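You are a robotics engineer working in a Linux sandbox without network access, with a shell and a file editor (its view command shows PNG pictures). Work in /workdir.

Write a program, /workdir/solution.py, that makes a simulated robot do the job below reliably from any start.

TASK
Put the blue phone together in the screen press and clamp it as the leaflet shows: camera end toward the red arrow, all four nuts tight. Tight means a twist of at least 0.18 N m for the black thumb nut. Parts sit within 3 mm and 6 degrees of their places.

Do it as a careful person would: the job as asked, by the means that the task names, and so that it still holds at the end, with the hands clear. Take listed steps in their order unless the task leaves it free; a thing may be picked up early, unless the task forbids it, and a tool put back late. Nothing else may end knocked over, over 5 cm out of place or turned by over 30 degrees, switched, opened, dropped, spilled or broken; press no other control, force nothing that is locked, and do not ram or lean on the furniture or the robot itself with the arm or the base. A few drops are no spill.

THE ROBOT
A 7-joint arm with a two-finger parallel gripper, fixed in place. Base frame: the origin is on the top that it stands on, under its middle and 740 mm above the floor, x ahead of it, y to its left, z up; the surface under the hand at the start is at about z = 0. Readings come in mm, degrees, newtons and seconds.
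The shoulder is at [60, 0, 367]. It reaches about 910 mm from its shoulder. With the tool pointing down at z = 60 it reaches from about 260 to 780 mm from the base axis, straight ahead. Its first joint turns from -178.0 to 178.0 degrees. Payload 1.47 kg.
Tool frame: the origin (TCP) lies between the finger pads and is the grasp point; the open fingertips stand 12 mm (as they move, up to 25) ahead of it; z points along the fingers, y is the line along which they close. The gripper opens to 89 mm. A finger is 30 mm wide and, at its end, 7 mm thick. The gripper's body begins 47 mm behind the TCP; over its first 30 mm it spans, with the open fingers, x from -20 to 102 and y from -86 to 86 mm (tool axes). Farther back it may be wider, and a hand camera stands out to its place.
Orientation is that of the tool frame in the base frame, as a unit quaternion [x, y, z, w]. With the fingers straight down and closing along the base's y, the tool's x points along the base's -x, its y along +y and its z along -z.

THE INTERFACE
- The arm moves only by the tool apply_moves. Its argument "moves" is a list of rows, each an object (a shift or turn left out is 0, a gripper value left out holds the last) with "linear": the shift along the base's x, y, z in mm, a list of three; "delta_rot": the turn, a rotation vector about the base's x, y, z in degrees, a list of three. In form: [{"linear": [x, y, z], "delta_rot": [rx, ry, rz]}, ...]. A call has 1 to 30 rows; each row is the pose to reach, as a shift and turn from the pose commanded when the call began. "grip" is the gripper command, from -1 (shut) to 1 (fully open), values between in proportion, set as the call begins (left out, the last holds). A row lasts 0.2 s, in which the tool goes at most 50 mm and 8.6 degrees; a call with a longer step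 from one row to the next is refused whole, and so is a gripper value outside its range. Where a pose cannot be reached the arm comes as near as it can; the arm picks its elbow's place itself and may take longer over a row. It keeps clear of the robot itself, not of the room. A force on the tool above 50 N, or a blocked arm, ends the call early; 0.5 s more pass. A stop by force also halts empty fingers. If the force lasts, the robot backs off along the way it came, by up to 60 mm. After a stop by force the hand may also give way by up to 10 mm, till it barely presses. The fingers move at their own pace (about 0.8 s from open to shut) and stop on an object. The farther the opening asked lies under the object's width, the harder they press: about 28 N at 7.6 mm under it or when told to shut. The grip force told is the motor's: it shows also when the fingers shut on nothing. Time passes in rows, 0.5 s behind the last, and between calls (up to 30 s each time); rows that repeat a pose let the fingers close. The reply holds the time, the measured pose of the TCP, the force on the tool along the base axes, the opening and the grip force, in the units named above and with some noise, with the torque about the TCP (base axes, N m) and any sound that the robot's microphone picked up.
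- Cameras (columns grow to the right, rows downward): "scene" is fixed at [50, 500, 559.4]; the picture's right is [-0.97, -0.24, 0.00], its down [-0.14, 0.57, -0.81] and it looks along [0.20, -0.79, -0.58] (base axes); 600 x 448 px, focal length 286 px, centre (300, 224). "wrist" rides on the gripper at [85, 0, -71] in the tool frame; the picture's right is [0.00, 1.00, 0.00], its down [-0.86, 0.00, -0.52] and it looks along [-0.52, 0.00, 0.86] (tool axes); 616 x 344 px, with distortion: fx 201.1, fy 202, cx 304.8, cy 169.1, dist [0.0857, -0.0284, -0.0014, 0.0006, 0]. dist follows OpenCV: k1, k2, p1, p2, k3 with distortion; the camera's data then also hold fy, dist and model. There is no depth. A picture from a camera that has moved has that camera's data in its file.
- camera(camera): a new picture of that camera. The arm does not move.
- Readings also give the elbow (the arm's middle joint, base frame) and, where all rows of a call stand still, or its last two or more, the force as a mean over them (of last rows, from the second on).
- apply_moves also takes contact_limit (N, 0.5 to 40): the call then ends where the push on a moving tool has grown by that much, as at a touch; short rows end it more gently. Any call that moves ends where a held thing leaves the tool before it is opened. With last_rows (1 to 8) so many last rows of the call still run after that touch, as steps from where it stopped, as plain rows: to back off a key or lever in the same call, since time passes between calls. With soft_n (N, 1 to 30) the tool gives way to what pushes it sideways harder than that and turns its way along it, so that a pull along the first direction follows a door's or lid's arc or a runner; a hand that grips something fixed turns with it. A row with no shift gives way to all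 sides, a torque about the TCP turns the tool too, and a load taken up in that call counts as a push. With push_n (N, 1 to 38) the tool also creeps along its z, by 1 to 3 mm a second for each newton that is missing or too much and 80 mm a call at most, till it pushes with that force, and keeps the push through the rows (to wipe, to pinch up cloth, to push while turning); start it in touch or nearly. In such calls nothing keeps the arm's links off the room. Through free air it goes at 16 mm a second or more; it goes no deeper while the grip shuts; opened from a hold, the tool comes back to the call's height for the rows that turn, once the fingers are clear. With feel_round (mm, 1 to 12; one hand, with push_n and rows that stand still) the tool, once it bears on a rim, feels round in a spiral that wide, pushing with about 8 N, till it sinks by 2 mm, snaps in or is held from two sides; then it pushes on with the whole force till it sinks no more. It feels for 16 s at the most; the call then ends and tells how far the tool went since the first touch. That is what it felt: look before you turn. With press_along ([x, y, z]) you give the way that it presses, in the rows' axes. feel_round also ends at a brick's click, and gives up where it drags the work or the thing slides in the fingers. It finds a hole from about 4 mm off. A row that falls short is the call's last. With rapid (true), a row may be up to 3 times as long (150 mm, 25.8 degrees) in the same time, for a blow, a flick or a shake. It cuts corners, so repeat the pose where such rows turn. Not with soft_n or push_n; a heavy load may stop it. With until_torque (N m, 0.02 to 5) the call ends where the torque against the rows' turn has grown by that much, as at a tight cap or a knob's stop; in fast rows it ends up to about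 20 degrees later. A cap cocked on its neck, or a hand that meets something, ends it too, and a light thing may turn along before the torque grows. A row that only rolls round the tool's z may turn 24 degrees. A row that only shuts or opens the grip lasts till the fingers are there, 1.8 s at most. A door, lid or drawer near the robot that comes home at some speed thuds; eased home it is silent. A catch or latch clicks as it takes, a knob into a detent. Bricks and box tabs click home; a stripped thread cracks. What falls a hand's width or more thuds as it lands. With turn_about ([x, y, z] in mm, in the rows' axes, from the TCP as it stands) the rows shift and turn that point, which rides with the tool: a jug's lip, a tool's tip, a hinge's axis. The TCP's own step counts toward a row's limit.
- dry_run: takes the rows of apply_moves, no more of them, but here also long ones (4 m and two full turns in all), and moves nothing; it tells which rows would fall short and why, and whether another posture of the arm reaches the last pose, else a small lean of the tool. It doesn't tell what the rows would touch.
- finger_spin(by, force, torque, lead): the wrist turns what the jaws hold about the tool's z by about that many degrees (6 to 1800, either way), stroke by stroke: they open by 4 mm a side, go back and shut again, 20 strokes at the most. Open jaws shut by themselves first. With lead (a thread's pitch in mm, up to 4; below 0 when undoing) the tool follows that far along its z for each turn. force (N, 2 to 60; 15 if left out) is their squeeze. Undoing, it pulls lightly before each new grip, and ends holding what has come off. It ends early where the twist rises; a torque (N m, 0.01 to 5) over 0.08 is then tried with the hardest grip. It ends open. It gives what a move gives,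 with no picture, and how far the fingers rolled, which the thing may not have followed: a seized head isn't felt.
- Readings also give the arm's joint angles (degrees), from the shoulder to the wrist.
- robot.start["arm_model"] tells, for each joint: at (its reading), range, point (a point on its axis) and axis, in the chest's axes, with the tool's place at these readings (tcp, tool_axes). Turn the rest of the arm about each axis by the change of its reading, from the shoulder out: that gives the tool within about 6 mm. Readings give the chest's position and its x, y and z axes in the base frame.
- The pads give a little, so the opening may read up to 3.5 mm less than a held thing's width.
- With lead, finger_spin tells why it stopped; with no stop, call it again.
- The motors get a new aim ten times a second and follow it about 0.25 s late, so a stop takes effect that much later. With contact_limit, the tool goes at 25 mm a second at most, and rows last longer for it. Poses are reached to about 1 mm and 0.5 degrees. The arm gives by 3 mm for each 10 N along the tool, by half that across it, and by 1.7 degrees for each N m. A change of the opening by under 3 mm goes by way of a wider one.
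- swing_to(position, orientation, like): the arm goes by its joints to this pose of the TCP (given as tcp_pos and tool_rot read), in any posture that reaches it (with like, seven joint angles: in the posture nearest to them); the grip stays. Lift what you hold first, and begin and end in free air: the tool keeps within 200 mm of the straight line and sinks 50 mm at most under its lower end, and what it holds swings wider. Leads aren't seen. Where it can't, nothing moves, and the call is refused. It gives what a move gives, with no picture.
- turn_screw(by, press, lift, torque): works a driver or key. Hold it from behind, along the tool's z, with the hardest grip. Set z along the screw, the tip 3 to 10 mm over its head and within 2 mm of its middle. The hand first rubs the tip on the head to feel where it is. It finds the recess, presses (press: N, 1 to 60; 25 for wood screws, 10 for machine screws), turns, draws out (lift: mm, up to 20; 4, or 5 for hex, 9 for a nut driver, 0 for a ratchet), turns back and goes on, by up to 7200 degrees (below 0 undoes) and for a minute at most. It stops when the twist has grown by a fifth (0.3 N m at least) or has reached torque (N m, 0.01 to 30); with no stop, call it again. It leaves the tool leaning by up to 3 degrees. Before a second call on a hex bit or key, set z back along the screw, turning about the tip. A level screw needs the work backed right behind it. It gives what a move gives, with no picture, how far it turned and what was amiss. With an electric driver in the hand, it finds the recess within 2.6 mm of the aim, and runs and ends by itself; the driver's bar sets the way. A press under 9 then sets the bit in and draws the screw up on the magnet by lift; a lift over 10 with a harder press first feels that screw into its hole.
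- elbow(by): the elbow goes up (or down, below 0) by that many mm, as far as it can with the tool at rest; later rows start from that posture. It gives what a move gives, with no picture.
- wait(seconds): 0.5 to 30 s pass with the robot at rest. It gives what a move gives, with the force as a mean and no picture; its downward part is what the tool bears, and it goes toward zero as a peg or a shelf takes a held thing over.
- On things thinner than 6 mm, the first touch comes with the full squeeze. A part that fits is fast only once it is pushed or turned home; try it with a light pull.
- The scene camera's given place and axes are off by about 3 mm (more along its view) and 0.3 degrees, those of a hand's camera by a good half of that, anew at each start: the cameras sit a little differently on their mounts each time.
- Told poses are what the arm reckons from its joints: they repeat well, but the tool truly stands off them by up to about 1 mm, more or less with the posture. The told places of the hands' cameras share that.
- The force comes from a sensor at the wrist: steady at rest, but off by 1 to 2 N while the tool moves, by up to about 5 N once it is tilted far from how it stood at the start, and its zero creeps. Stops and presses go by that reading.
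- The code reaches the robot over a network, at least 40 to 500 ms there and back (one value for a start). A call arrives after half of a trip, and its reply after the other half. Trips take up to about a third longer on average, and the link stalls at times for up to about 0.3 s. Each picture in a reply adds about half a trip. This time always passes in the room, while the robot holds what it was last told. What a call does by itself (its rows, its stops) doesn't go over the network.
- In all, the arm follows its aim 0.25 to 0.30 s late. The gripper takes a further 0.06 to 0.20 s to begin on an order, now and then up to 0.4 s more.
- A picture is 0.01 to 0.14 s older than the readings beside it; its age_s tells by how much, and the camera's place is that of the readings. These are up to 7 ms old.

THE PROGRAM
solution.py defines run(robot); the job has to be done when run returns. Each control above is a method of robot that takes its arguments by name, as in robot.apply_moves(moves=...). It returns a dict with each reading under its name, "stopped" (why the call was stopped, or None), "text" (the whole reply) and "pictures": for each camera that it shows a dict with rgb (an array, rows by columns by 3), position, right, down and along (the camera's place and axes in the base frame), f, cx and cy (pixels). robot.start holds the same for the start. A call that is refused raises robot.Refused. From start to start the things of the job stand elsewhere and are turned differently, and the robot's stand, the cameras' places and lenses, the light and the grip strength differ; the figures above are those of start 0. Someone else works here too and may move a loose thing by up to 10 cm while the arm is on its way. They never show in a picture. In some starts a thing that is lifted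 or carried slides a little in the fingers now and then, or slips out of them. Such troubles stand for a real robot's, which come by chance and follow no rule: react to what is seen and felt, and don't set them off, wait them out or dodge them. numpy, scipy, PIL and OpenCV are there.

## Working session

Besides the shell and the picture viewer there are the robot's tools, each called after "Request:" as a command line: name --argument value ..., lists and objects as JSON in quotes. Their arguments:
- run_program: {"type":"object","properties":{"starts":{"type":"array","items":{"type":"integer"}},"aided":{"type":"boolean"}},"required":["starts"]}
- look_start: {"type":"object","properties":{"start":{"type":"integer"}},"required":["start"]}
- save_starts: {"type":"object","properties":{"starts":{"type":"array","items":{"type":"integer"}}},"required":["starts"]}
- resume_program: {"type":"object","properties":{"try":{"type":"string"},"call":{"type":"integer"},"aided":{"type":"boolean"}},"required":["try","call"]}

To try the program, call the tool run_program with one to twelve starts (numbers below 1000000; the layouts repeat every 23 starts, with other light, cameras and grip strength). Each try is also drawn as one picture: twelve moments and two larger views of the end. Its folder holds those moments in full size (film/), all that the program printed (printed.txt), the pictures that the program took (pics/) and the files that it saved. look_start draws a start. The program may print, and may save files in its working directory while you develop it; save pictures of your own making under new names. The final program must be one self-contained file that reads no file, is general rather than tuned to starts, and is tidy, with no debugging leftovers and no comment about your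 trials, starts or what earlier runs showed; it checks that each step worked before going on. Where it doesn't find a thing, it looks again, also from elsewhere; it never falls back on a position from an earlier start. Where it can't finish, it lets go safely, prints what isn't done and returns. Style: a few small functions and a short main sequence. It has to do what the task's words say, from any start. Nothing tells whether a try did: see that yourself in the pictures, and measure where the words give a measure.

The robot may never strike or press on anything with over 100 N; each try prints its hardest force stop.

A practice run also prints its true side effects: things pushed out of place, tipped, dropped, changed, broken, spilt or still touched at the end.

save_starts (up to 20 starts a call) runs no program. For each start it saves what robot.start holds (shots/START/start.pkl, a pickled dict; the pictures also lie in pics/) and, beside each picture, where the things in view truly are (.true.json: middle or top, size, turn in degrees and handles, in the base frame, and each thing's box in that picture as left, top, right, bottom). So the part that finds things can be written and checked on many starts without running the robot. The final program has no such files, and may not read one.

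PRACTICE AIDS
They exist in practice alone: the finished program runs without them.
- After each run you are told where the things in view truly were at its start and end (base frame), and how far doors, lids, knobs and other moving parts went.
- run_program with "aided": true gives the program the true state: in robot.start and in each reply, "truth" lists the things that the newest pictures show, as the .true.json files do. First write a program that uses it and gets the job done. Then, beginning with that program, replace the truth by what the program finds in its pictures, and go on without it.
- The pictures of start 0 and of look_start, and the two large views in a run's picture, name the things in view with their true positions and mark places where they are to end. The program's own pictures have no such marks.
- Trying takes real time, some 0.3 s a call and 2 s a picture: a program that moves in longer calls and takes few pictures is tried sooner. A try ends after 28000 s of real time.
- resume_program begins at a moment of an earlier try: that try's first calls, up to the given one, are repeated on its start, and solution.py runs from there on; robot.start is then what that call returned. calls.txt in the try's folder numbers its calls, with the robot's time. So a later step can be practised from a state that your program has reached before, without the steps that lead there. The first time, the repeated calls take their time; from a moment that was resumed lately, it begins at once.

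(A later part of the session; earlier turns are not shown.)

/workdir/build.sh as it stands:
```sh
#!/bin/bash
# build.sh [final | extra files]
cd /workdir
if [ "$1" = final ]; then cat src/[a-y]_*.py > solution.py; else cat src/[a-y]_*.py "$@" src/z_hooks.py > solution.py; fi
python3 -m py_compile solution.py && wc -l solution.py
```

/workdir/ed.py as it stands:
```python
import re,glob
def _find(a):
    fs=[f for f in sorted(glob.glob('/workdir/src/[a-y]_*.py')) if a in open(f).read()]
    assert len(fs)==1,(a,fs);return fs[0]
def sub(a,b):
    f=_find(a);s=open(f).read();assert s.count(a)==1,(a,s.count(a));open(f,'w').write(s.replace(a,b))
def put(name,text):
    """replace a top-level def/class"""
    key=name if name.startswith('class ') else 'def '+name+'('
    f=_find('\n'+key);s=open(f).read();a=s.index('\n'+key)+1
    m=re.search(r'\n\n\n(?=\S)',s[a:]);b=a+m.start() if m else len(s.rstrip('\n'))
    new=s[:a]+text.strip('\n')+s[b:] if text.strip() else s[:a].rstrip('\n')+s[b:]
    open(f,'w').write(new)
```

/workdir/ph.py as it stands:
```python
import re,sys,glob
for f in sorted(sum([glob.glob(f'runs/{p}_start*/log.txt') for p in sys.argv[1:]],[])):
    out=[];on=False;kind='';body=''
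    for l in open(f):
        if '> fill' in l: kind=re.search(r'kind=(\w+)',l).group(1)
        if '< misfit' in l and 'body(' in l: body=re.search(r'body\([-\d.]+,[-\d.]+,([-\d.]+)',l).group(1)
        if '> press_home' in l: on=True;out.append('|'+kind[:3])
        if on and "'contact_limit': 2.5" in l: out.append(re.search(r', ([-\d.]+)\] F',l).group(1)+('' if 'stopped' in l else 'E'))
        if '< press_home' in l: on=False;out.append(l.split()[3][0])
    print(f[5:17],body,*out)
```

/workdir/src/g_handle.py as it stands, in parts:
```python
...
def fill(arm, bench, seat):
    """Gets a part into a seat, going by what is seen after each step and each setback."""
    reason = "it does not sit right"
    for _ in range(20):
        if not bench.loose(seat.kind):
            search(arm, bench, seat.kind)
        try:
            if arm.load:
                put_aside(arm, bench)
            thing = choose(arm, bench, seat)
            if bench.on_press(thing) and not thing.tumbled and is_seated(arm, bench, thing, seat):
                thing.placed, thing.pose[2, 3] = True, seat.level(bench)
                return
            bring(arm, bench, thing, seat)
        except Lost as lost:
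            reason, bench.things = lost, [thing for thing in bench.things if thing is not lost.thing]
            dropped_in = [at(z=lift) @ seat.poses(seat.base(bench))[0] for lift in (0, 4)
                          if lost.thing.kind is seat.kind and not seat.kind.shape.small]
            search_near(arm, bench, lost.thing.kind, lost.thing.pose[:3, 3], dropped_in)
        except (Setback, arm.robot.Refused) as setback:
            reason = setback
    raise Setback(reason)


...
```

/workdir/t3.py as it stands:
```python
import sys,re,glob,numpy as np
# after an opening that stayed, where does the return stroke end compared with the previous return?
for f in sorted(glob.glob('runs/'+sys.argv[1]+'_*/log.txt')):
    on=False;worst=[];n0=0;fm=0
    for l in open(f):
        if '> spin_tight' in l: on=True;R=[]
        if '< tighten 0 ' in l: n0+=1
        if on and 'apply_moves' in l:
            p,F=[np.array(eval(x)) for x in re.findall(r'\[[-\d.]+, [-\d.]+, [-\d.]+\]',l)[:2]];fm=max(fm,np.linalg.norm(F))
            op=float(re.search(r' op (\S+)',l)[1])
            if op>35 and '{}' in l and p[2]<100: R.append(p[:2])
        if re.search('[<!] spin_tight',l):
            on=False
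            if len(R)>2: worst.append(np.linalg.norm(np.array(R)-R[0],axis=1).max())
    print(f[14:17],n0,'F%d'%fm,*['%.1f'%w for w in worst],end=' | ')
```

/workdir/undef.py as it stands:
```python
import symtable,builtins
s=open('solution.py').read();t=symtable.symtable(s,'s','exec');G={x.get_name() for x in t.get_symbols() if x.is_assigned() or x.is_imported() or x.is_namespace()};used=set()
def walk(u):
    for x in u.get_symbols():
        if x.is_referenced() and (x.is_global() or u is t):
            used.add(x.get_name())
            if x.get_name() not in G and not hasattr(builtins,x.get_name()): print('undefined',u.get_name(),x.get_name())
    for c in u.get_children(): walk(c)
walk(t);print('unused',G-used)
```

```bash
cd /workdir && grep -n "^\[[0-9]*\] ! \|< close_in.*buffer" runs/048_start333/log.txt | grep -i buffer | cut -c1-150 | tail -45
```

```text
926:[499] < close_in {hand=(150.0,-382.5,26.5 y0.0 t180.0) width=18 opening=30 direct=True cost=0.00} buffer(150.0,-382.5,0.0 y0.0 t0.0)s0.95 cpu 0.5
992:[522] < close_in {hand=(362.3,-185.2,26.5 y0.0 t180.0) width=18 opening=30 direct=True cost=0.00} buffer(362.3,-185.2,0.0 y0.0 t0.0)s0.94 cpu 0.4
1055:[546] < close_in {hand=(385.1,-127.0,26.5 y0.0 t180.0) width=18 opening=30 direct=True cost=0.00} buffer(385.1,-127.0,0.0 y0.0 t0.0)s0.94 cpu 0.5
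1113:[571] ! close_in Setback('the buffer has moved')
1144:[582] < close_in {hand=(316.8,17.0,26.5 y-135.0 t180.0) width=18 opening=30 direct=True cost=9.66} buffer(316.8,17.0,0.0 y0.0 t0.0)s0.95 cpu 5.4
1149:[585] ! pick Setback('the fingers missed the buffer')
1200:[611] ! close_in Setback('no way to take the buffer')
1313:[665] < close_in {hand=(319.9,14.7,26.5 y135.0 t180.0) width=18 opening=25 direct=True cost=17.88} buffer(317.1,17.6,0.0 y0.0 t0.0)s0.94 cpu 5.5
1318:[668] ! pick Setback('the fingers missed the buffer')
1348:[678] < close_in {hand=(319.8,6.3,26.5 y105.0 t180.0) width=18 opening=22 direct=True cost=18.30} buffer(316.9,17.4,0.0 y0.0 t0.0)s0.94 cpu 5.3
1353:[681] ! pick Setback('the fingers missed the buffer')
1411:[701] < close_in {hand=(316.7,17.4,29.2 y45.0 t164.0) width=18 opening=30 direct=True cost=18.65} buffer(316.8,17.6,0.0 y0.0 t0.0)s0.90 cpu 5.5
1416:[704] ! pick Setback('the fingers missed the buffer')
1447:[716] ! close_in Setback('the buffer has moved')
1477:[726] < close_in {hand=(317.2,17.1,29.2 y-15.0 t164.0) width=18 opening=30 direct=True cost=18.80} buffer(317.0,17.2,0.0 y0.0 t0.0)s0.95 cpu 5.2
1482:[729] ! pick Setback('the fingers missed the buffer')
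1511:[738] < close_in {hand=(320.1,14.2,26.5 y-45.0 t180.0) width=18 opening=25 direct=True cost=19.30} buffer(317.3,17.0,0.0 y0.0 t0.0)s0.91 cpu 5.0
1515:[740] ! pick Setback('the fingers missed the buffer')
1545:[750] < close_in {hand=(316.5,17.5,29.2 y165.0 t164.0) width=18 opening=30 direct=True cost=20.47} buffer(316.7,17.5,0.0 y0.0 t0.0)s0.91 cpu 4.9
```

```bash
cd /workdir && diff -u src_v48/c_arm.py src/c_arm.py | head -150; diff -u src_v48/e_survey.py src/e_survey.py | head -170
```

```text
--- src_v48/c_arm.py	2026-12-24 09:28:38.420166525 +0000
+++ src/c_arm.py	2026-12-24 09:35:58.799105140 +0000
@@ -74,28 +74,42 @@
             & (norm(corners[..., :2], axis=2) > 125).all(1))
 
 
+def joint_play(model, joints):
+    """For each joint, the shift and turn of the hand that one degree of it makes."""
+    link, points, axes = at(), [], []
+    for point, axis, angle in zip(np.array(model["point"]), np.array(model["axis"]), np.subtract(joints, model["at"])):
+        points.append(carry(link, point))
+        axes.append(link[:3, :3] @ axis)
+        link = link @ pose(point, angle * axis) @ pose(-point)
+    return np.c_[np.radians(np.cross(axes, carry(link, model["tcp"]) - np.array(points))), axes]
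+
+
 class Arm:
     """The robot's controls in terms of poses."""
 
     def __init__(self, robot):
-        self.robot = robot
+        self.robot, self.opening = robot, robot.start["opening"]
         self.load = self.hold = None    # the part held, and its pose in the hand
-        self.height_error = 0           # by how much the hand reads higher than it is
+        self.zero_errors = np.zeros(7)  # how far each joint stands off its reading
+        self.correction = np.zeros(6)   # what that does to the hand in its present posture
         self.note(robot.start)
         self.mount = inv(self.hand) @ camera_pose(robot.start["pictures"]["wrist"])
 
     def note(self, reply, way=()):
         """Takes in the readings after a move along that way."""
         turn = Rotation.from_quat(reply["tool_rot"]).as_rotvec(degrees=True)
-        self.hand = pose(reply["tcp_pos"] - self.height_error * UP, turn)
+        self.hand = nudge(pose(reply["tcp_pos"], turn), self.correction)
+        free = (norm(reply["wrist_force"]) < 3 and abs(reply["opening"] - self.opening) < 2
+                and (self.load or reply["finger_force"] < 3 or self.opening < 5))
         self.opening, self.force, self.stopped = reply["opening"], np.array(reply["wrist_force"]), reply["stopped"]
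         self.elbow, self.joints, self.twist = np.array(reply["elbow"]), reply["joint angles"], reply["moment"][2]
-        self.arrived = not (len(way) == 0 or self.stopped or "commanded pose" in reply["text"]
-                            or norm(between(way[-1], self.hand)) > 4)
-        self.aim = way[-1] if self.arrived else self.hand
-        if norm(self.force) < 3:    # a free hand that stays off its aim shows that the robot has shifted it
-            error = between(self.aim, self.hand)
+        cut_short = len(way) == 0 or self.stopped or "commanded pose" in reply["text"]
+        self.aim = self.hand if cut_short else way[-1]
+        error = between(self.aim, self.hand)
+        self.arrived = not cut_short and norm(error) < 4
+        if free:    # a free hand that stays off its aim shows that the robot has shifted it
             self.aim = nudge(self.aim, ramp(norm(error), 1.3, 2.5) * error)
+        self.correct_for_posture()
         if self.load:
             self.load.pose = self.hand @ self.hold
             if reply["finger_force"] < 3 or "left" in (self.stopped or ""):
@@ -105,9 +119,10 @@
                 self.set_fingers(self.opening)
                 raise Lost(thing, "slipped out of the fingers")
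 
-    def correct_height(self, error):
-        self.height_error += error
-        self.hand, self.aim = at(z=-error) @ self.hand, at(z=-error) @ self.aim
+    def correct_for_posture(self):
+        self.play = joint_play(self.robot.start["arm_model"], self.joints)
+        change = self.zero_errors @ self.play - self.correction
+        self.hand, self.aim, self.correction = nudge(self.hand, change), nudge(self.aim, change), self.correction + change
 
     def rows(self, poses):
         """The rows that lead through the poses, to the tenth that the robot takes; and the way they give."""
--- src_v48/e_survey.py	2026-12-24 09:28:38.421684727 +0000
+++ src/e_survey.py	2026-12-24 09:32:04.981736545 +0000
@@ -31,33 +31,33 @@
 
 
 def feel_height(arm, bench):
-    """Touches the press twice with shut fingers, which shows how far off the readings of height are."""
+    """Touches the press twice with shut fingers; if both agree, returns for each the play and the error of height."""
     hands = bench.press.pose @ pose((12 + tip_depth(0)) * UP, np.outer([90, -90, 0, 180], UP)) @ DOWN
-    with suppress(Blocked):
-        untwist(arm, bench)
     arm.set_fingers(0)
     above = travel_anyhow(arm, bench, at(z=110) @ hands[np.argsort(wrist_roll(hands))], lower=110)
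     if above is None:
-        return
-    level, errors = at(z=-110) @ above, []
+        return []
+    level, touches = at(z=-110) @ above, []
     for _ in range(2):
         if arm.move(at(z=7) @ level, contact_limit=6) and not arm.move(at(z=-7) @ level, step=0.6, contact_limit=2):
-            errors.append((arm.hand - level)[2, 3] - 0.2)
-    if len(errors) == 2 and np.ptp(errors) < 0.8:
-        arm.correct_height(np.mean(errors))
+            touches.append((arm.play, (arm.hand - level)[2, 3] - 0.2))
     arm.move(above)
+    return touches if len(touches) == 2 and abs(touches[0][1] - touches[1][1]) < 0.8 else []
 
 
 def gauge_press(arm, bench):
-    """Looks at the press from all sides, which also shows how the camera sits on the hand."""
-    views = []
+    """Looks at the press from all sides and touches it, which also shows how far camera and joints are off."""
+    views, plays = [], []
     for roll, distance, (a, b) in zip(range(-120, 121, 30), cycle((170, 220, 270)), cycle(CORNERS)):
         with suppress(Setback):
             views.append(look_at(arm, bench, carry(bench.press.pose, (65 * a, 45 * b, 12)), distance, roll))
+            plays.append(arm.play)
     if len(views) < 4:
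         raise Setback("the press cannot be seen from close by")
+    touches = feel_height(arm, bench)
     search_pose(bench.press, views, np.array([5, 5, 0.01, 0.01, 0.01, 4]))
-    arm.mount = calibrate(bench.press, views)
+    fits = [calibrate(bench.press, views, plays, touches, (2.5 * a, 2.5 * b, 0)) for a, b in [(0, 0), *CORNERS]]
+    _, bench.press.pose, arm.mount, arm.zero_errors = max(fits, key=lambda fit: fit[0])
 
 
 def share_in_picture(thing, view, others):
```

```bash
cd /workdir && sed -n 1098,1116p runs/048_start333/log.txt | cut -c1-210; python3 mv.py 48s333:571 48s333:716 48s333:582 48s333:750; grep -n "def overlap" -A14 src/d_plan.py; grep -n "def trying" -A12 src/d_plan.py
```

```text
[566] > push_level   buffer(317.0,16.8,0.0 y0.0 t0.0)s0.93 
[566] < push_level False buffer(317.0,16.8,0.0 y0.0 t0.0)s0.93 cpu 0.0
[566] > drag_nearer   buffer(317.0,16.8,0.0 y0.0 t0.0)s0.93 
[566] < drag_nearer False buffer(317.0,16.8,0.0 y0.0 t0.0)s0.93 cpu 0.0
[566] > in_the_way  buffer(317.0,16.8,0.0 y0.0 t0.0)s0.93 
[566] > plan_grasp  buffer(317.0,16.8,0.0 y0.0 t0.0)s0.93 None [press(241.0,-356.7,0.0 y-90.0 t0.0)s0.00 stand(0.0,0.0,0.0 y0.0 t0.0)s0.00 leaflets(624.5,255.6,0.0 y-89.7 t0.0)s0.00 prop(551.1,255.8,131.0 y-89.
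[566] < plan_grasp {hand=(311.6,15.4,30.1 y15.0 t152.0) width=18 opening=30 direct=False cost=10.29} buffer(317.0,16.8,0.0 y0.0 t0.0)s0.93 cpu 2.4
[566] < in_the_way None buffer(317.0,16.8,0.0 y0.0 t0.0)s0.93 cpu 2.4
[566] > close_in   buffer(317.0,16.8,0.0 y0.0 t0.0)s0.93 {kind=buffer place=(-86.0,40.0,46.4 y0.0 t0.0) holder=press} [] 
[566] > plan_grasp  buffer(317.0,16.8,0.0 y0.0 t0.0)s0.93 {kind=buffer place=(-86.0,40.0,46.4 y0.0 t0.0) holder=press} [press(241.0,-356.7,0.0 y-90.0 t0.0)s0.00 stand(0.0,0.0,0.0 y0.0 t0.0)s0.00 leaflets(624.5,
[566] < plan_grasp {hand=(320.8,17.8,26.5 y15.0 t180.0) width=18 opening=30 direct=True cost=5.60} buffer(317.0,16.8,0.0 y0.0 t0.0)s0.93 cpu 1.3
[567]     apply_moves 3 {'grip': -0.33} 985.5 [311.6, -67.4, 70.2] F [-0.2, -0.4, 0.5] op 30.4 0.0 j57 45 -137 M 0.0 el 649.0 
[569]     apply_moves 16 {} 990.0 [320.4, 17.9, 112.5] F [-0.6, -0.6, 0.2] op 30.4 0.0 j57 32 -32 M 0.0 el 660.1 
[570]     apply_moves 3 {'contact_limit': 6} 993.0 [321.0, 18.5, 62.1] F [-0.2, -0.2, 0.4] op 30.4 0.0 j57 -43 20 M 0.01 el 646.0 
[571]    look (403.3,40.3,131.6 y-75.2 t149.1)
[571] ! close_in Setback('the buffer has moved')
[571] > plan_grasp  buffer(317.0,16.8,0.0 y0.0 t0.0)s0.93 {kind=buffer place=(-86.0,40.0,46.4 y0.0 t0.0) holder=press} [press(241.0,-356.7,0.0 y-90.0 t0.0)s0.00 stand(0.0,0.0,0.0 y0.0 t0.0)s0.00 leaflets(624.5,
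[571] < plan_grasp {hand=(317.0,16.8,26.5 y-135.0 t180.0) width=18 opening=30 direct=True cost=9.59} buffer(317.0,16.8,0.0 y0.0 t0.0)s0.93 cpu 2.7
[571] > inspect   buffer(317.0,16.8,0.0 y0.0 t0.0)s0.93 
76:    def overlap(self, hands, balls):
77-        """For each pose of the hand, about how many of the balls dip into the clutter."""
78-        ring = np.array([(0.85 * np.cos(a), 0.85 * np.sin(a), -0.7) for a in np.arange(8) * np.pi / 4])
79-        points = carry(hands, balls[:, :3])[:, :, None] + balls[:, 3, None, None] * ring
80-        points = points.reshape(len(hands), -1, 3)
81-        return ramp(self.read(self.heights, points) - points[..., 2].clip(0), 0, 10).sum(1) / len(ring)
82-
83-    def clears(self, hands, balls, floor):
84-        """For each pose of the hand, whether it keeps above that floor and well above the clutter."""
85-        centres = carry(hands, balls[:, :3])
86-        least = np.maximum(floor, self.read(cv2.dilate(self.heights, np.ones((9, 9))), centres) + 15)
87-        return (centres[..., 2] - balls[:, 3] > least).all(1)
88-
89-
90-def hand_balls(opening):
40:    def trying(self, grasp):
41-        """Remembers a grasp that leads to a setback, so that another is chosen next."""
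42-        try:
43-            yield
44-        except Setback:
45-            self.failed_grasps.append(grasp.hand)
46-            raise
47-
48-    def map_clutter(self, views):
49-        """Notes where the bench is bare, and elsewhere up to what height no view saw past what is there."""
50-        bare = cv2.erode((mosaic(views, "bare", self.grid, self.fixed) > 0.5).astype("u1"), np.ones((3, 3)))
51-        patches = cv2.connectedComponents(bare | self.covered_by(self.press, 20))[1]
52-        self.bare, solid = patches == patches[len(patches) // 2, len(patches) // 2], True
```

View /workdir/tmp/a.png

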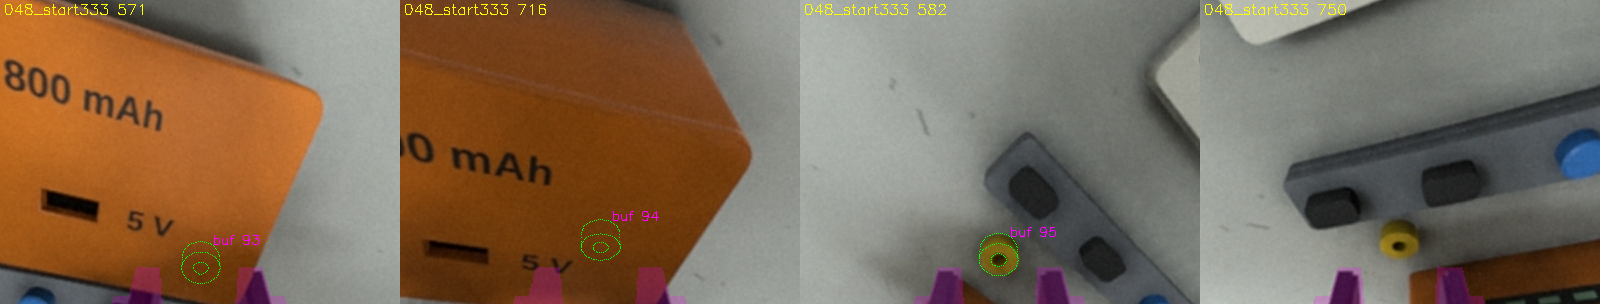

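```bash
cd /workdir && python3 - <<'E'
from ed import *
sub('''    reason = "it does not sit right"
    for _ in range(20):''','''    reason = "it does not sit right"
    for _ in range(28):''')
E
./build.sh && python3 undef.py
```

```text
2049 solution.py
unused set()
```

Request:
run_program --starts '[315,338,341,342,343,344]'

```text
start 315: the program ran to its end; ended at 2600 s after 1387 calls; force stops 0; side effects: none; picture: runs/049_start315/film.png
truly, at the start (base frame, mm): cream corner block middle [371.0, -187.0, 11.0], turned 47.0 degrees; cream corner block middle [382.0, 99.0, 11.0], turned -117.0 degrees; cream corner block middle [303.0, 99.0, 11.0], turned -56.0 degrees; cream corner block middle [456.0, 232.0, 11.0], turned 85.0 degrees; red press pad middle [370.0, -18.0, 4.0], turned 45.0 degrees; red press pad middle [248.0, 6.0, 4.0], turned 67.0 degrees; blue phone body middle [637.0, -264.0, 4.0], turned 41.0 degrees; small main board middle [749.0, -216.0, 11.0], turned -41.0 degrees; slim black battery middle [698.0, -151.0, 11.0], turned -11.0 degrees; white touch screen middle [670.0, -330.0, 10.0], turned 45.0 degrees; clear press plate middle [537.0, 0.0, 16.0], turned -46.0 degrees; yellow buffer middle [441.0, 86.0, 5.0], turned 60.0 degrees; yellow buffer middle [568.0, -237.0, 5.0], turned -175.0 degrees; yellow buffer middle [352.0, 136.0, 5.0], turned -40.0 degrees; yellow buffer middle [493.0, 145.0, 5.0], turned -29.0 degrees; black thumb nut middle [478.0, -262.0, 7.0], turned -167.0 degrees
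truly, at the end (base frame, mm): cream corner block middle [470.0, -91.0, 23.0], turned 45.0 degrees; cream corner block middle [514.0, -213.0, 23.0], turned -135.0 degrees; cream corner block middle [430.0, -129.0, 23.0], turned 135.0 degrees; cream corner block middle [553.0, -174.0, 23.0], turned -45.0 degrees; red press pad middle [492.0, -152.0, 16.0], turned -45.0 degrees; red press pad middle [492.0, -152.0, 34.0], turned 135.0 degrees; clear press plate middle [492.0, -152.0, 54.0], turned 135.0 degrees; black thumb nut middle [581.0, -185.0, 62.0], turned 91.0 degrees; black thumb nut middle [459.0, -63.0, 62.0], turned -57.0 degrees; black thumb nut middle [402.0, -120.0, 62.0], turned 36.0 degrees; black thumb nut middle [524.0, -241.0, 62.0], turned 118.0 degrees; press leaflet middle [734.0, 91.0, 133.0], turned -45.0 degrees; white cell spacer middle [166.0, 117.0, 6.0], turned -43.0 degrees
mount [-0.5  0.5 -1.9] dq -0.34 -0.26 0.03 0.17 -0.02
[306] the phone body slipped out of the fingers
A nut is tight at 0.29 N m.
A nut is tight at 0.27 N m.
A nut is tight at 0.28 N m.
A nut is tight at 0.29 N m.
The phone is assembled and clamped.
calls 1387 pics 156 cpu 287 wall 2128

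start 338: the program ran to its end; ended at 2663 s after 1483 calls; force stops 0; side effects: none; picture: runs/049_start338/film.png
truly, at the start (base frame, mm): cream corner block middle [371.0, -187.0, 11.0], turned 47.0 degrees; cream corner block middle [382.0, 99.0, 11.0], turned -117.0 degrees; cream corner block middle [303.0, 99.0, 11.0], turned -56.0 degrees; cream corner block middle [456.0, 232.0, 11.0], turned 85.0 degrees; red press pad middle [370.0, -18.0, 4.0], turned 45.0 degrees; red press pad middle [248.0, 6.0, 4.0], turned 67.0 degrees; blue phone body middle [637.0, -264.0, 4.0], turned 41.0 degrees; small main board middle [749.0, -216.0, 11.0], turned -41.0 degrees; slim black battery middle [698.0, -151.0, 11.0], turned -11.0 degrees; white touch screen middle [670.0, -330.0, 10.0], turned 45.0 degrees; clear press plate middle [537.0, 0.0, 16.0], turned -46.0 degrees; yellow buffer middle [441.0, 86.0, 5.0], turned 60.0 degrees; yellow buffer middle [568.0, -237.0, 5.0], turned -175.0 degrees; yellow buffer middle [352.0, 136.0, 5.0], turned -40.0 degrees; yellow buffer middle [493.0, 145.0, 5.0], turned -29.0 degrees; black thumb nut middle [478.0, -262.0, 7.0], turned -167.0 degrees
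truly, at the end (base frame, mm): cream corner block middle [430.0, -130.0, 23.0], turned 135.0 degrees; cream corner block middle [514.0, -213.0, 23.0], turned -135.0 degrees; cream corner block middle [469.0, -90.0, 23.0], turned 45.0 degrees; cream corner block middle [553.0, -175.0, 23.0], turned -45.0 degrees; red press pad middle [492.0, -152.0, 34.0], turned -45.0 degrees; red press pad middle [492.0, -152.0, 16.0], turned 135.0 degrees; blue phone body middle [491.0, -152.0, 24.0], turned -45.0 degrees; clear press plate middle [492.0, -152.0, 54.0], turned 135.0 degrees; black thumb nut middle [581.0, -185.0, 62.0], turned -44.0 degrees; black thumb nut middle [459.0, -63.0, 62.0], turned 22.0 degrees; black thumb nut middle [402.0, -120.0, 62.0], turned 35.0 degrees; black thumb nut middle [524.0, -241.0, 62.0], turned 94.0 degrees; black dust cap middle [268.0, 128.0, 14.0], turned -45.0 degrees; press leaflet middle [734.0, 91.0, 133.0], turned -45.0 degrees; white cell spacer middle [166.0, 117.0, 6.0], turned -43.0 degrees
mount [ 5.  -0.   0.2] dq -0.04 0.01 0.02 0.08 -0.02
[228] the fingers missed the corner block
[290] the press pad slipped out of the fingers
[319] the press pad has moved
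[484] the touch screen slipped out of the fingers
[529] the press pad is not where it seemed to be
[569] the press plate has slid in the fingers
A nut is tight at 0.27 N m.
A nut is tight at 0.29 N m.
A nut is tight at 0.25 N m.
A nut is tight at 0.31 N m.
The phone is assembled and clamped.
calls 1483 pics 171 cpu 313 wall 2223

start 341: the program ran to its end; ended at 3034 s after 1468 calls; force stops 0; side effects: none; picture: runs/049_start341/film.png
truly, at the start (base frame, mm): cream corner block middle [402.0, 293.0, 11.0], turned 14.0 degrees; cream corner block middle [296.0, 210.0, 11.0], turned -175.0 degrees; cream corner block middle [319.0, 155.0, 11.0], turned -125.0 degrees; cream corner block middle [153.0, -87.0, 11.0], turned -75.0 degrees; red press pad middle [284.0, 24.0, 4.0], turned 51.0 degrees; red press pad middle [209.0, 62.0, 4.0], turned 47.0 degrees; blue phone body middle [364.0, -270.0, 4.0], turned -36.0 degrees; small main board middle [645.0, -179.0, 11.0], turned -55.0 degrees; slim black battery middle [577.0, -145.0, 11.0], turned -46.0 degrees; white touch screen middle [561.0, -307.0, 10.0], turned 45.0 degrees; clear press plate middle [465.0, -12.0, 16.0], turned -49.0 degrees; yellow buffer middle [223.0, -81.0, 5.0], turned 34.0 degrees; yellow buffer middle [513.0, 67.0, 5.0], turned 69.0 degrees; yellow buffer middle [221.0, 167.0, 5.0], turned 88.0 degrees; yellow buffer middle [263.0, 289.0, 5.0], turned 133.0 degrees; black thumb nut middle [630.0, -66.0, 7.0], turned -31.0 degrees
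truly, at the end (base frame, mm): cream corner block middle [408.0, -178.0, 23.0], turned -135.0 degrees; cream corner block middle [447.0, -139.0, 23.0], turned -44.0 degrees; cream corner block middle [324.0, -95.0, 23.0], turned 135.0 degrees; cream corner block middle [363.0, -55.0, 23.0], turned 45.0 degrees; red press pad middle [385.0, -117.0, 16.0], turned -45.0 degrees; red press pad middle [385.0, -117.0, 34.0], turned -45.0 degrees; blue phone body middle [386.0, -117.0, 24.0], turned -45.0 degrees; white touch screen middle [385.0, -118.0, 29.0], turned -45.0 degrees; clear press plate middle [386.0, -117.0, 54.0], turned 135.0 degrees; black thumb nut middle [474.0, -149.0, 62.0], turned -73.0 degrees; black thumb nut middle [296.0, -84.0, 62.0], turned 132.0 degrees; black thumb nut middle [418.0, -206.0, 62.0], turned 114.0 degrees; black thumb nut middle [353.0, -28.0, 62.0], turned -178.0 degrees; black dust cap middle [162.0, 163.0, 14.0], turned -45.0 degrees; press leaflet middle [628.0, 126.0, 133.0], turned -45.0 degrees; black dust cap middle [131.0, 194.0, 14.0], turned -45.0 degrees
mount [ 3.  -0.6 -1.9] dq 0.06 0.0 -0.11 0.01 0.1
[332] the phone body slipped out of the fingers
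[541] the press plate has slid in the fingers
[674] no way to take the buffer
[688] something is in the way of the arm
A nut is tight at 0.28 N m.
A nut is tight at 0.26 N m.
A nut is tight at 0.29 N m.
A nut is tight at 0.28 N m.
The phone is assembled and clamped.
calls 1468 pics 157 cpu 284 wall 2274

start 342: the program ran to its end; ended at 2562 s after 1301 calls; force stops 0; side effects: none; picture: runs/049_start342/film.png
truly, at the start (base frame, mm): cream corner block middle [87.0, -329.0, 11.0], turned 156.0 degrees; cream corner block middle [362.0, -62.0, 11.0], turned 26.0 degrees; cream corner block middle [289.0, -230.0, 11.0], turned -97.0 degrees; cream corner block middle [359.0, -214.0, 11.0], turned 173.0 degrees; red press pad middle [192.0, -155.0, 4.0], turned 1.0 degrees; red press pad middle [202.0, -75.0, 4.0], turned 174.0 degrees; blue phone body middle [103.0, -519.0, 4.0], turned 11.0 degrees; small main board middle [238.0, -525.0, 3.0], turned -80.0 degrees; slim black battery middle [336.0, -514.0, 11.0], turned -92.0 degrees; white touch screen middle [200.0, -603.0, 10.0], turned -1.0 degrees; clear press plate middle [330.0, -363.0, 16.0], turned -89.0 degrees; yellow buffer middle [-28.0, -242.0, 5.0], turned 164.0 degrees; yellow buffer middle [416.0, -7.0, 5.0], turned 125.0 degrees; yellow buffer middle [97.0, -248.0, 5.0], turned 11.0 degrees; yellow buffer middle [425.0, -93.0, 5.0], turned -94.0 degrees; black thumb nut middle [315.0, -161.0, 7.0], turned 94.0 degrees
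truly, at the end (base frame, mm): cream corner block middle [163.0, -296.0, 23.0], turned 90.0 degrees; cream corner block middle [218.0, -414.0, 23.0], turned -89.0 degrees; cream corner block middle [163.0, -414.0, 23.0], turned -180.0 degrees; cream corner block middle [218.0, -296.0, 23.0], turned 0.0 degrees; red press pad middle [191.0, -355.0, 34.0], turned 90.0 degrees; clear press plate middle [190.0, -355.0, 54.0], turned -90.0 degrees; black thumb nut middle [230.0, -441.0, 62.0], turned -6.0 degrees; black thumb nut middle [230.0, -269.0, 62.0], turned -71.0 degrees; black thumb nut middle [150.0, -441.0, 62.0], turned -110.0 degrees; black thumb nut middle [150.0, -269.0, 62.0], turned 88.0 degrees; press leaflet middle [518.0, -335.0, 133.0], turned -93.0 degrees; white cell spacer middle [150.0, 65.0, 6.0], turned -88.0 degrees
mount [-0.9 -0.1  3.2] dq -0.14 0.06 0.16 0.12 -0.02
[1028] the fingers missed the thumb nut
A nut is tight at 0.23 N m.
A nut is tight at 0.23 N m.
A nut is tight at 0.27 N m.
A nut is tight at 0.26 N m.
The phone is assembled and clamped.
calls 1301 pics 140 cpu 255 wall 2120

start 343: the program ran to its end; ended at 2623 s after 1360 calls; force stops 0; side effects: none; picture: runs/049_start343/film.png
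truly, at the start (base frame, mm): cream corner block middle [321.0, -129.0, 11.0], turned -156.0 degrees; cream corner block middle [345.0, 156.0, 11.0], turned 32.0 degrees; cream corner block middle [277.0, -189.0, 11.0], turned 136.0 degrees; cream corner block middle [423.0, 264.0, 11.0], turned 131.0 degrees; red press pad middle [359.0, 19.0, 4.0], turned 51.0 degrees; red press pad middle [224.0, 3.0, 4.0], turned 42.0 degrees; blue phone body middle [576.0, -195.0, 4.0], turned 43.0 degrees; small main board middle [716.0, -178.0, 11.0], turned -47.0 degrees; slim black battery middle [676.0, -118.0, 9.0], turned -30.0 degrees; white touch screen middle [580.0, -349.0, 7.0], turned 40.0 degrees; clear press plate middle [561.0, -3.0, 16.0], turned -44.0 degrees; yellow buffer middle [307.0, 69.0, 5.0], turned 134.0 degrees; yellow buffer middle [490.0, -54.0, 5.0], turned 42.0 degrees; yellow buffer middle [375.0, 229.0, 5.0], turned -118.0 degrees; yellow buffer middle [484.0, 98.0, 5.0], turned -159.0 degrees; black thumb nut middle [385.0, -180.0, 7.0], turned 126.0 degrees
truly, at the end (base frame, mm): cream corner block middle [434.0, -55.0, 23.0], turned 45.0 degrees; cream corner block middle [478.0, -178.0, 23.0], turned -135.0 degrees; cream corner block middle [395.0, -94.0, 23.0], turned 135.0 degrees; cream corner block middle [517.0, -139.0, 23.0], turned -45.0 degrees; red press pad middle [456.0, -116.0, 34.0], turned -45.0 degrees; clear press plate middle [456.0, -118.0, 54.0], turned -45.0 degrees; black thumb nut middle [367.0, -84.0, 62.0], turned 82.0 degrees; black thumb nut middle [489.0, -206.0, 62.0], turned -76.0 degrees; black thumb nut middle [545.0, -149.0, 62.0], turned -142.0 degrees; black thumb nut middle [424.0, -28.0,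 62.0], turned 125.0 degrees; black dust cap middle [233.0, 163.0, 14.0], turned -45.0 degrees; press leaflet middle [684.0, 122.0, 133.0], turned -47.0 degrees; black dust cap middle [202.0, 194.0, 14.0], turned -45.0 degrees; white cell spacer middle [131.0, 152.0, 6.0], turned -43.0 degrees; blue button cap middle [172.0, 224.0, 14.0], turned -45.0 degrees; orange hood middle [237.0, 286.0, 32.0], turned -45.0 degrees
mount [ 1.3 -1.6 -4.3] dq -0.02 0.11 -0.04 -0.19 0.02
[258] the press pad has moved
[262] the press pad is not where it seemed to be
[457] the press pad has slid in the fingers
[602] the buffer has moved
A nut is tight at 0.34 N m.
A nut is tight at 0.32 N m.
A nut is tight at 0.32 N m.
A nut is tight at 0.30 N m.
The phone is assembled and clamped.
calls 1360 pics 160 cpu 309 wall 2113

start 344: the program ran to its end; ended at 2788 s after 1413 calls; force stops 0; side effects: none; picture: runs/049_start344/film.png
truly, at the start (base frame, mm): cream corner block middle [412.0, 170.0, 11.0], turned 143.0 degrees; cream corner block middle [424.0, -271.0, 11.0], turned 176.0 degrees; cream corner block middle [503.0, 247.0, 11.0], turned 148.0 degrees; cream corner block middle [322.0, 40.0, 11.0], turned -144.0 degrees; red press pad middle [413.0, -18.0, 4.0], turned -138.0 degrees; red press pad middle [249.0, -38.0, 4.0], turned 42.0 degrees; blue phone body middle [519.0, -352.0, 4.0], turned -22.0 degrees; small main board middle [742.0, -230.0, 12.0], turned -45.0 degrees; slim black battery middle [715.0, -154.0, 9.0], turned -41.0 degrees; white touch screen middle [683.0, -321.0, 10.0], turned 51.0 degrees; clear press plate middle [594.0, -54.0, 16.0], turned -47.0 degrees; yellow buffer middle [380.0, 215.0, 5.0], turned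 51.0 degrees; yellow buffer middle [385.0, 91.0, 5.0], turned -133.0 degrees; yellow buffer middle [515.0, 78.0, 5.0], turned -132.0 degrees; yellow buffer middle [246.0, 59.0, 5.0], turned 66.0 degrees; black thumb nut middle [837.0, -195.0, 7.0], turned -123.0 degrees
truly, at the end (base frame, mm): cream corner block middle [431.0, -130.0, 23.0], turned 135.0 degrees; cream corner block middle [514.0, -214.0, 23.0], turned -135.0 degrees; cream corner block middle [553.0, -174.0, 23.0], turned -45.0 degrees; cream corner block middle [469.0, -91.0, 23.0], turned 45.0 degrees; red press pad middle [491.0, -152.0, 34.0], turned 135.0 degrees; red press pad middle [492.0, -152.0, 16.0], turned -45.0 degrees; blue phone body middle [491.0, -153.0, 24.0], turned -45.0 degrees; white touch screen middle [491.0, -154.0, 29.0], turned -45.0 degrees; clear press plate middle [492.0, -152.0, 54.0], turned -45.0 degrees; black thumb nut middle [524.0, -241.0, 62.0], turned -168.0 degrees; black thumb nut middle [581.0, -185.0, 62.0], turned 91.0 degrees; black thumb nut middle [459.0, -63.0, 62.0], turned -45.0 degrees; black thumb nut middle [402.0, -120.0, 62.0], turned 52.0 degrees; press leaflet middle [734.0, 91.0, 133.0], turned -45.0 degrees; white cell spacer middle [166.0, 117.0, 6.0], turned -43.0 degrees
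mount [ 1.8 -1.3 -1.2] dq 0.02 0.06 -0.03 0.05 0.03
[416] the press pad has slid in the fingers
[570] something is in the way of the arm
A nut is tight at 0.28 N m.
A nut is tight at 0.23 N m.
A nut is tight at 0.29 N m.
A nut is tight at 0.27 N m.
The phone is assembled and clamped.
calls 1413 pics 151 cpu 267 wall 2185
```

```bash
cd /workdir && python3 t3.py 049 | tail -30; python3 ph.py 049; python3 vf.py 049; cat vf.py | head -30
```

```text
315 0 F9 1.8 1.3 1.4 0.8 | 338 0 F5 1.0 0.9 0.7 0.8 | 341 1 F19 1.1 0.6 1.0 0.8 | 342 0 F9 0.5 0.6 0.7 0.6 | 343 0 F6 1.2 0.8 1.1 0.6 | 344 0 F5 1.2 0.9 0.9 0.7 | 049_start315 20.0 |bat 48.1 T |mai 48.7 T
049_start338 19.9 |bat 50.0 T |mai 50.3 T
049_start341 20.0 |bat 50.2 T |mai 51.0 T
049_start342 19.6 |bat 50.3 T |mai 50.8 T
049_start343 20.3 |bat 50.3 T |mai 50.7 T
049_start344 20.2 |bat 50.2 T |mai 50.8 T
049_start315 twists [np.float64(0.29), np.float64(0.28), np.float64(0.2), np.float64(0.3)] leaflet slides 0
049_start338 twists [np.float64(0.26), np.float64(0.29), np.float64(0.08), np.float64(0.24)] leaflet slides 0
049_start341 twists [np.float64(0.22), np.float64(0.16), np.float64(0.29), np.float64(0.28)] leaflet slides 0
049_start342 twists [np.float64(0.13), np.float64(0.09), np.float64(0.12), np.float64(0.12)] leaflet slides 0
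049_start343 twists [np.float64(0.35), np.float64(0.32), np.float64(0.32), np.float64(0.3)] leaflet slides 2
049_start344 twists [np.float64(0.15), np.float64(0.14), np.float64(0.29), np.float64(0.13)] leaflet slides 0
"""vf.py RUN: per try, the body before the screen goes on, the screen seated; prints touch heights and last twists"""
from lv import *
import re
ims=[]
for d in sorted(glob.glob(f'runs/{sys.argv[1]}_*')):
    run=os.path.basename(d);s=open(d+'/log.txt').read();S=state(run)
    ns=[int(m[1]) for m in re.finditer(r'\[(\d+)\] < fill',s)]
    for k in (7,8):
        if len(ns)<=k: ims.append(np.zeros((150,260,3),'u1'));continue
        m=max((m for m in S['views'] if m['n']<=ns[k]),key=lambda m:m['n']);v=getview(run,m);P=ths(m['after'])[0].pose
        g=np.stack([*np.meshgrid(np.linspace(-78,104,260),np.linspace(52,-52,150)),np.full((150,260),27.)],-1)
        im=np.ascontiguousarray(np.uint8(sample(v.rgb,v.project(g,P)))[...,::-1]);cv2.putText(im,run[-3:],(3,14),0,.5,(255,0,255),1);ims.append(im)
    tw=[]
    for blk in s.split('> check_nut')[1:]:
        Ms=[float(x) for x in re.findall(r' M (-?[\d.]+)',blk.split('< check_nut')[0])];tw.append(round(max(Ms)-np.median(Ms),2))
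    print(run,'twists',tw,'leaflet slides',s.count('> slide_leaflet'))
mont(ims,6,'tmp/a.png')
```

```bash
cd /workdir && n=$(grep -n '> check_nut' runs/049_start342/log.txt | head -1 | cut -d: -f1); tail -n +$n runs/049_start342/log.txt | grep -v dry | cut -c1-150 | head -60
```

```text
[1189] > check_nut   {kind=thumb nut place=(86.0,40.0,55.4 y0.0 t0.0) holder=press} 
[1189] > tighten   {kind=thumb nut place=(86.0,40.0,55.4 y0.0 t0.0) holder=press} 
[1190]     apply_moves 3 {'grip': -0.15} 2426.5 [164.6, -253.7, 118.2] F [-0.4, 0.5, -0.6] op 38.4 0.0 j57 50 -99 M -0.02 el 661.9 
[1192]     apply_moves 13 {} 2430.2 [231.0, -442.5, 118.9] F [-0.1, 0.6, -0.4] op 38.4 0.1 j57 -16 17 M -0.01 el 615.9 
[1193]     apply_moves 9 {'contact_limit': 4} 2432.8 [230.4, -442.9, 84.8] F [0.2, 0.3, -0.5] op 38.4 0.1 j57 -24 23 M 0.0 el 598.0 
[1193] > spin_tight  (0.0,-0.0,27.9 y-0.0 t180.0) 
[1196]     apply_moves 3 {'grip': -1.0} 2434.9 [230.0, -443.1, 84.9] F [-2.1, -0.2, 0.0] op 26.0 27.8 j57 -24 23 M -0.03 el 598.1 
[1197]     apply_moves 6 {} 2437.1 [230.2, -442.7, 84.8] F [-2.0, 1.9, 1.1] op 25.6 27.9 j57 -22 51 M 0.1 el 599.1 
[1198]     apply_moves 6 {} 2439.1 [230.6, -442.5, 84.7] F [-1.5, 1.0, -0.7] op 26.0 27.7 j57 -23 84 M 0.21 el 599.9 
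[1199]     apply_moves 1 {} 2440.0 [230.8, -442.4, 84.6] F [0.1, 1.1, -0.3] op 26.0 28.1 j57 -24 88 M 0.16 el 598.9 
[1200]     apply_moves 1 {} 2441.0 [230.4, -442.9, 84.6] F [1.1, 1.4, -0.2] op 26.0 27.9 j57 -23 91 M 0.12 el 599.1 
[1201]     apply_moves 1 {} 2441.9 [230.0, -443.1, 84.6] F [-0.9, 0.8, 0.4] op 25.6 28.1 j57 -23 93 M 0.12 el 600.0 
[1202]     apply_moves 1 {} 2442.9 [230.4, -443.0, 84.6] F [0.5, 0.6, -0.4] op 25.6 27.7 j57 -22 96 M 0.08 el 599.8 
[1203]     apply_moves 1 {} 2443.8 [230.1, -443.2, 84.6] F [-0.4, 1.2, 0.3] op 25.6 28.0 j57 -22 99 M 0.12 el 599.9 
[1204]     apply_moves 1 {} 2444.8 [230.5, -442.9, 84.6] F [1.1, -0.8, -0.4] op 25.6 27.9 j57 -24 103 M 0.22 el 599.0 
[1205]     apply_moves 1 {} 2445.8 [230.5, -443.0, 84.6] F [-0.2, 0.8, -0.4] op 26.0 27.8 j57 -23 105 M 0.23 el 600.1 
[1206]     apply_moves 1 {} 2446.8 [230.7, -442.9, 84.6] F [0.6, 0.2, -0.5] op 26.0 28.3 j57 -23 108 M 0.23 el 600.0 
[1207]     apply_moves 3 {'grip': -0.15} 2448.3 [230.6, -442.8, 84.6] F [0.0, 0.4, -0.6] op 37.6 0.0 j57 -23 109 M 0.0 el 600.0 
[1208]     apply_moves 3 {'grip': -0.15} 2449.7 [230.6, -442.9, 84.6] F [0.0, 0.5, -0.4] op 37.6 0.1 j57 -23 109 M -0.01 el 599.9 
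[1209]     apply_moves 3 {} 2451.1 [230.1, -442.4, 120.0] F [-0.2, 0.6, -0.8] op 37.6 0.0 j57 -19 106 M 0.0 el 617.1 
[1209] < spin_tight 0.23 cpu 0.1
[1209] < tighten 0.23 cpu 0.2
[1209] < check_nut None cpu 0.2
[1209] > check_nut   {kind=thumb nut place=(-86.0,-40.0,55.4 y0.0 t0.0) holder=press} 
[1209] > tighten   {kind=thumb nut place=(-86.0,-40.0,55.4 y0.0 t0.0) holder=press} 
[1210]     apply_moves 3 {'grip': -0.15} 2452.4 [230.1, -442.8, 120.0] F [0.2, 0.5, -0.5] op 37.6 0.1 j57 -19 106 M -0.01 el 617.1 
[1212]     apply_moves 15 {} 2456.6 [150.0, -271.3, 119.6] F [-0.1, 0.6, -0.4] op 37.6 0.1 j57 21 -12 M -0.01 el 662.2 
[1213]     apply_moves 9 {'contact_limit': 4} 2459.2 [150.6, -271.5, 84.8] F [0.0, 0.6, -0.4] op 37.6 0.0 j57 -20 16 M 0.0 el 654.0 
[1213] > spin_tight  (0.0,-0.0,27.9 y-0.0 t180.0) 
[1216]     apply_moves 3 {'grip': -1.0} 2461.4 [149.6, -271.5, 84.6] F [-2.6, -1.9, -0.4] op 25.6 27.7 j57 -20 16 M -0.05 el 654.0 
[1217]     apply_moves 6 {} 2463.3 [149.6, -271.3, 84.9] F [-3.5, -0.4, -0.3] op 25.6 27.6 j57 -17 44 M 0.23 el 653.9 
[1218]     apply_moves 1 {} 2464.3 [149.7, -271.0, 85.1] F [-3.2, -0.9, -0.4] op 26.0 27.5 j57 -16 46 M 0.17 el 654.9 
[1219]     apply_moves 1 {} 2465.2 [150.0, -270.7, 85.1] F [-3.0, 1.8, 0.2] op 26.0 28.2 j57 -16 49 M 0.19 el 654.9 
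[1220]     apply_moves 1 {} 2466.2 [149.8, -271.1, 85.1] F [-3.1, 2.0, 0.8] op 26.0 28.2 j57 -16 53 M 0.15 el 654.9 
[1221]     apply_moves 1 {} 2467.1 [150.0, -270.7, 85.1] F [-2.6, 3.0, 2.1] op 26.0 27.7 j57 -15 54 M 0.13 el 654.9 
[1222]     apply_moves 1 {} 2468.1 [149.8, -271.0, 85.1] F [-2.2, 1.9, 0.7] op 25.6 27.9 j57 -15 57 M 0.1 el 655.2 
[1223]     apply_moves 1 {} 2469.1 [150.1, -270.7, 85.1] F [-0.2, 2.4, 0.7] op 25.6 28.1 j57 -15 60 M 0.12 el 655.2 
[1224]     apply_moves 1 {} 2470.3 [149.8, -271.1, 85.1] F [-1.8, -0.3, -0.5] op 25.6 28.1 j57 -15 64 M 0.18 el 655.0 
[1225]     apply_moves 1 {} 2471.3 [150.1, -270.7, 85.2] F [-1.3, -0.3, -0.3] op 25.6 27.8 j57 -15 67 M 0.19 el 655.0 
[1226]     apply_moves 1 {} 2472.2 [149.9, -271.0, 85.0] F [-2.0, 0.4, -0.3] op 26.0 27.8 j57 -13 68 M 0.22 el 655.0 
[1227]     apply_moves 1 {} 2473.2 [150.0, -270.9, 85.0] F [0.3, -0.1, -0.7] op 26.0 28.4 j57 -14 71 M 0.2 el 655.0 
[1228]     apply_moves 1 {} 2474.1 [150.1, -270.9, 85.0] F [0.5, 1.8, 2.1] op 26.0 28.4 j57 -13 74 M 0.14 el 655.0 
[1229]     apply_moves 1 {} 2475.1 [150.1, -270.9, 84.9] F [0.2, 2.6, 2.9] op 26.0 28.4 j57 -13 77 M 0.11 el 654.9 
[1230]     apply_moves 1 {} 2476.1 [150.0, -271.0, 84.9] F [-0.3, 1.0, 0.8] op 25.6 28.4 j57 -13 80 M 0.1 el 654.9 
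[1231]     apply_moves 1 {} 2477.0 [150.1, -270.9, 84.9] F [-0.3, 0.9, 0.9] op 25.6 27.6 j57 -13 83 M 0.13 el 654.9 
[1232]     apply_moves 1 {} 2478.0 [150.4, -270.7, 84.9] F [0.0, 0.7, 0.1] op 25.6 28.2 j57 -13 86 M 0.16 el 654.9 
[1233]     apply_moves 1 {} 2478.9 [150.6, -270.7, 84.9] F [-0.1, 0.6, -0.4] op 25.6 28.1 j57 -13 89 M 0.22 el 654.9 
[1234]     apply_moves 1 {} 2479.9 [150.6, -270.7, 84.8] F [0.0, 1.2, 0.0] op 26.0 28.5 j57 -13 93 M 0.19 el 655.1 
[1235]     apply_moves 1 {} 2480.8 [150.8, -270.7, 84.8] F [1.7, 2.3, 1.3] op 26.0 27.6 j57 -13 96 M 0.18 el 655.1 
[1236]     apply_moves 1 {} 2481.8 [150.8, -270.7, 84.7] F [-0.1, 0.8, -0.1] op 26.0 27.8 j57 -13 99 M 0.18 el 655.1 
[1237]     apply_moves 3 {'grip': -0.15} 2483.5 [150.8, -270.6, 84.7] F [0.0, 0.6, -0.4] op 37.6 0.1 j57 -13 99 M -0.01 el 655.1 
[1238]     apply_moves 3 {'grip': -0.15} 2484.8 [150.8, -270.7, 84.7] F [0.1, 0.5, -0.5] op 37.6 0.1 j57 -13 99 M -0.01 el 655.1 
[1239]     apply_moves 3 {} 2486.2 [150.8, -271.2, 119.4] F [-0.2, 0.6, -0.5] op 37.6 0.1 j57 14 79 M 0.0 el 662.8 
[1239] < spin_tight 0.23 cpu 0.1
[1239] < tighten 0.23 cpu 0.3
[1239] < check_nut None cpu 0.3
[1239] > check_nut   {kind=thumb nut place=(86.0,-40.0,55.4 y0.0 t0.0) holder=press} 
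[1239] > tighten   {kind=thumb nut place=(86.0,-40.0,55.4 y0.0 t0.0) holder=press} 
[1240]     apply_moves 3 {'grip': -0.15} 2487.6 [150.8, -271.0, 119.3] F [0.1, 0.6, -0.6] op 37.6 0.0 j57 14 79 M -0.01 el 662.8 
[1242]     apply_moves 16 {} 2491.9 [150.6, -443.0, 119.4] F [0.0, 0.8, -0.4] op 37.6 0.1 j57 -23 12 M -0.01 el 620.0 
```

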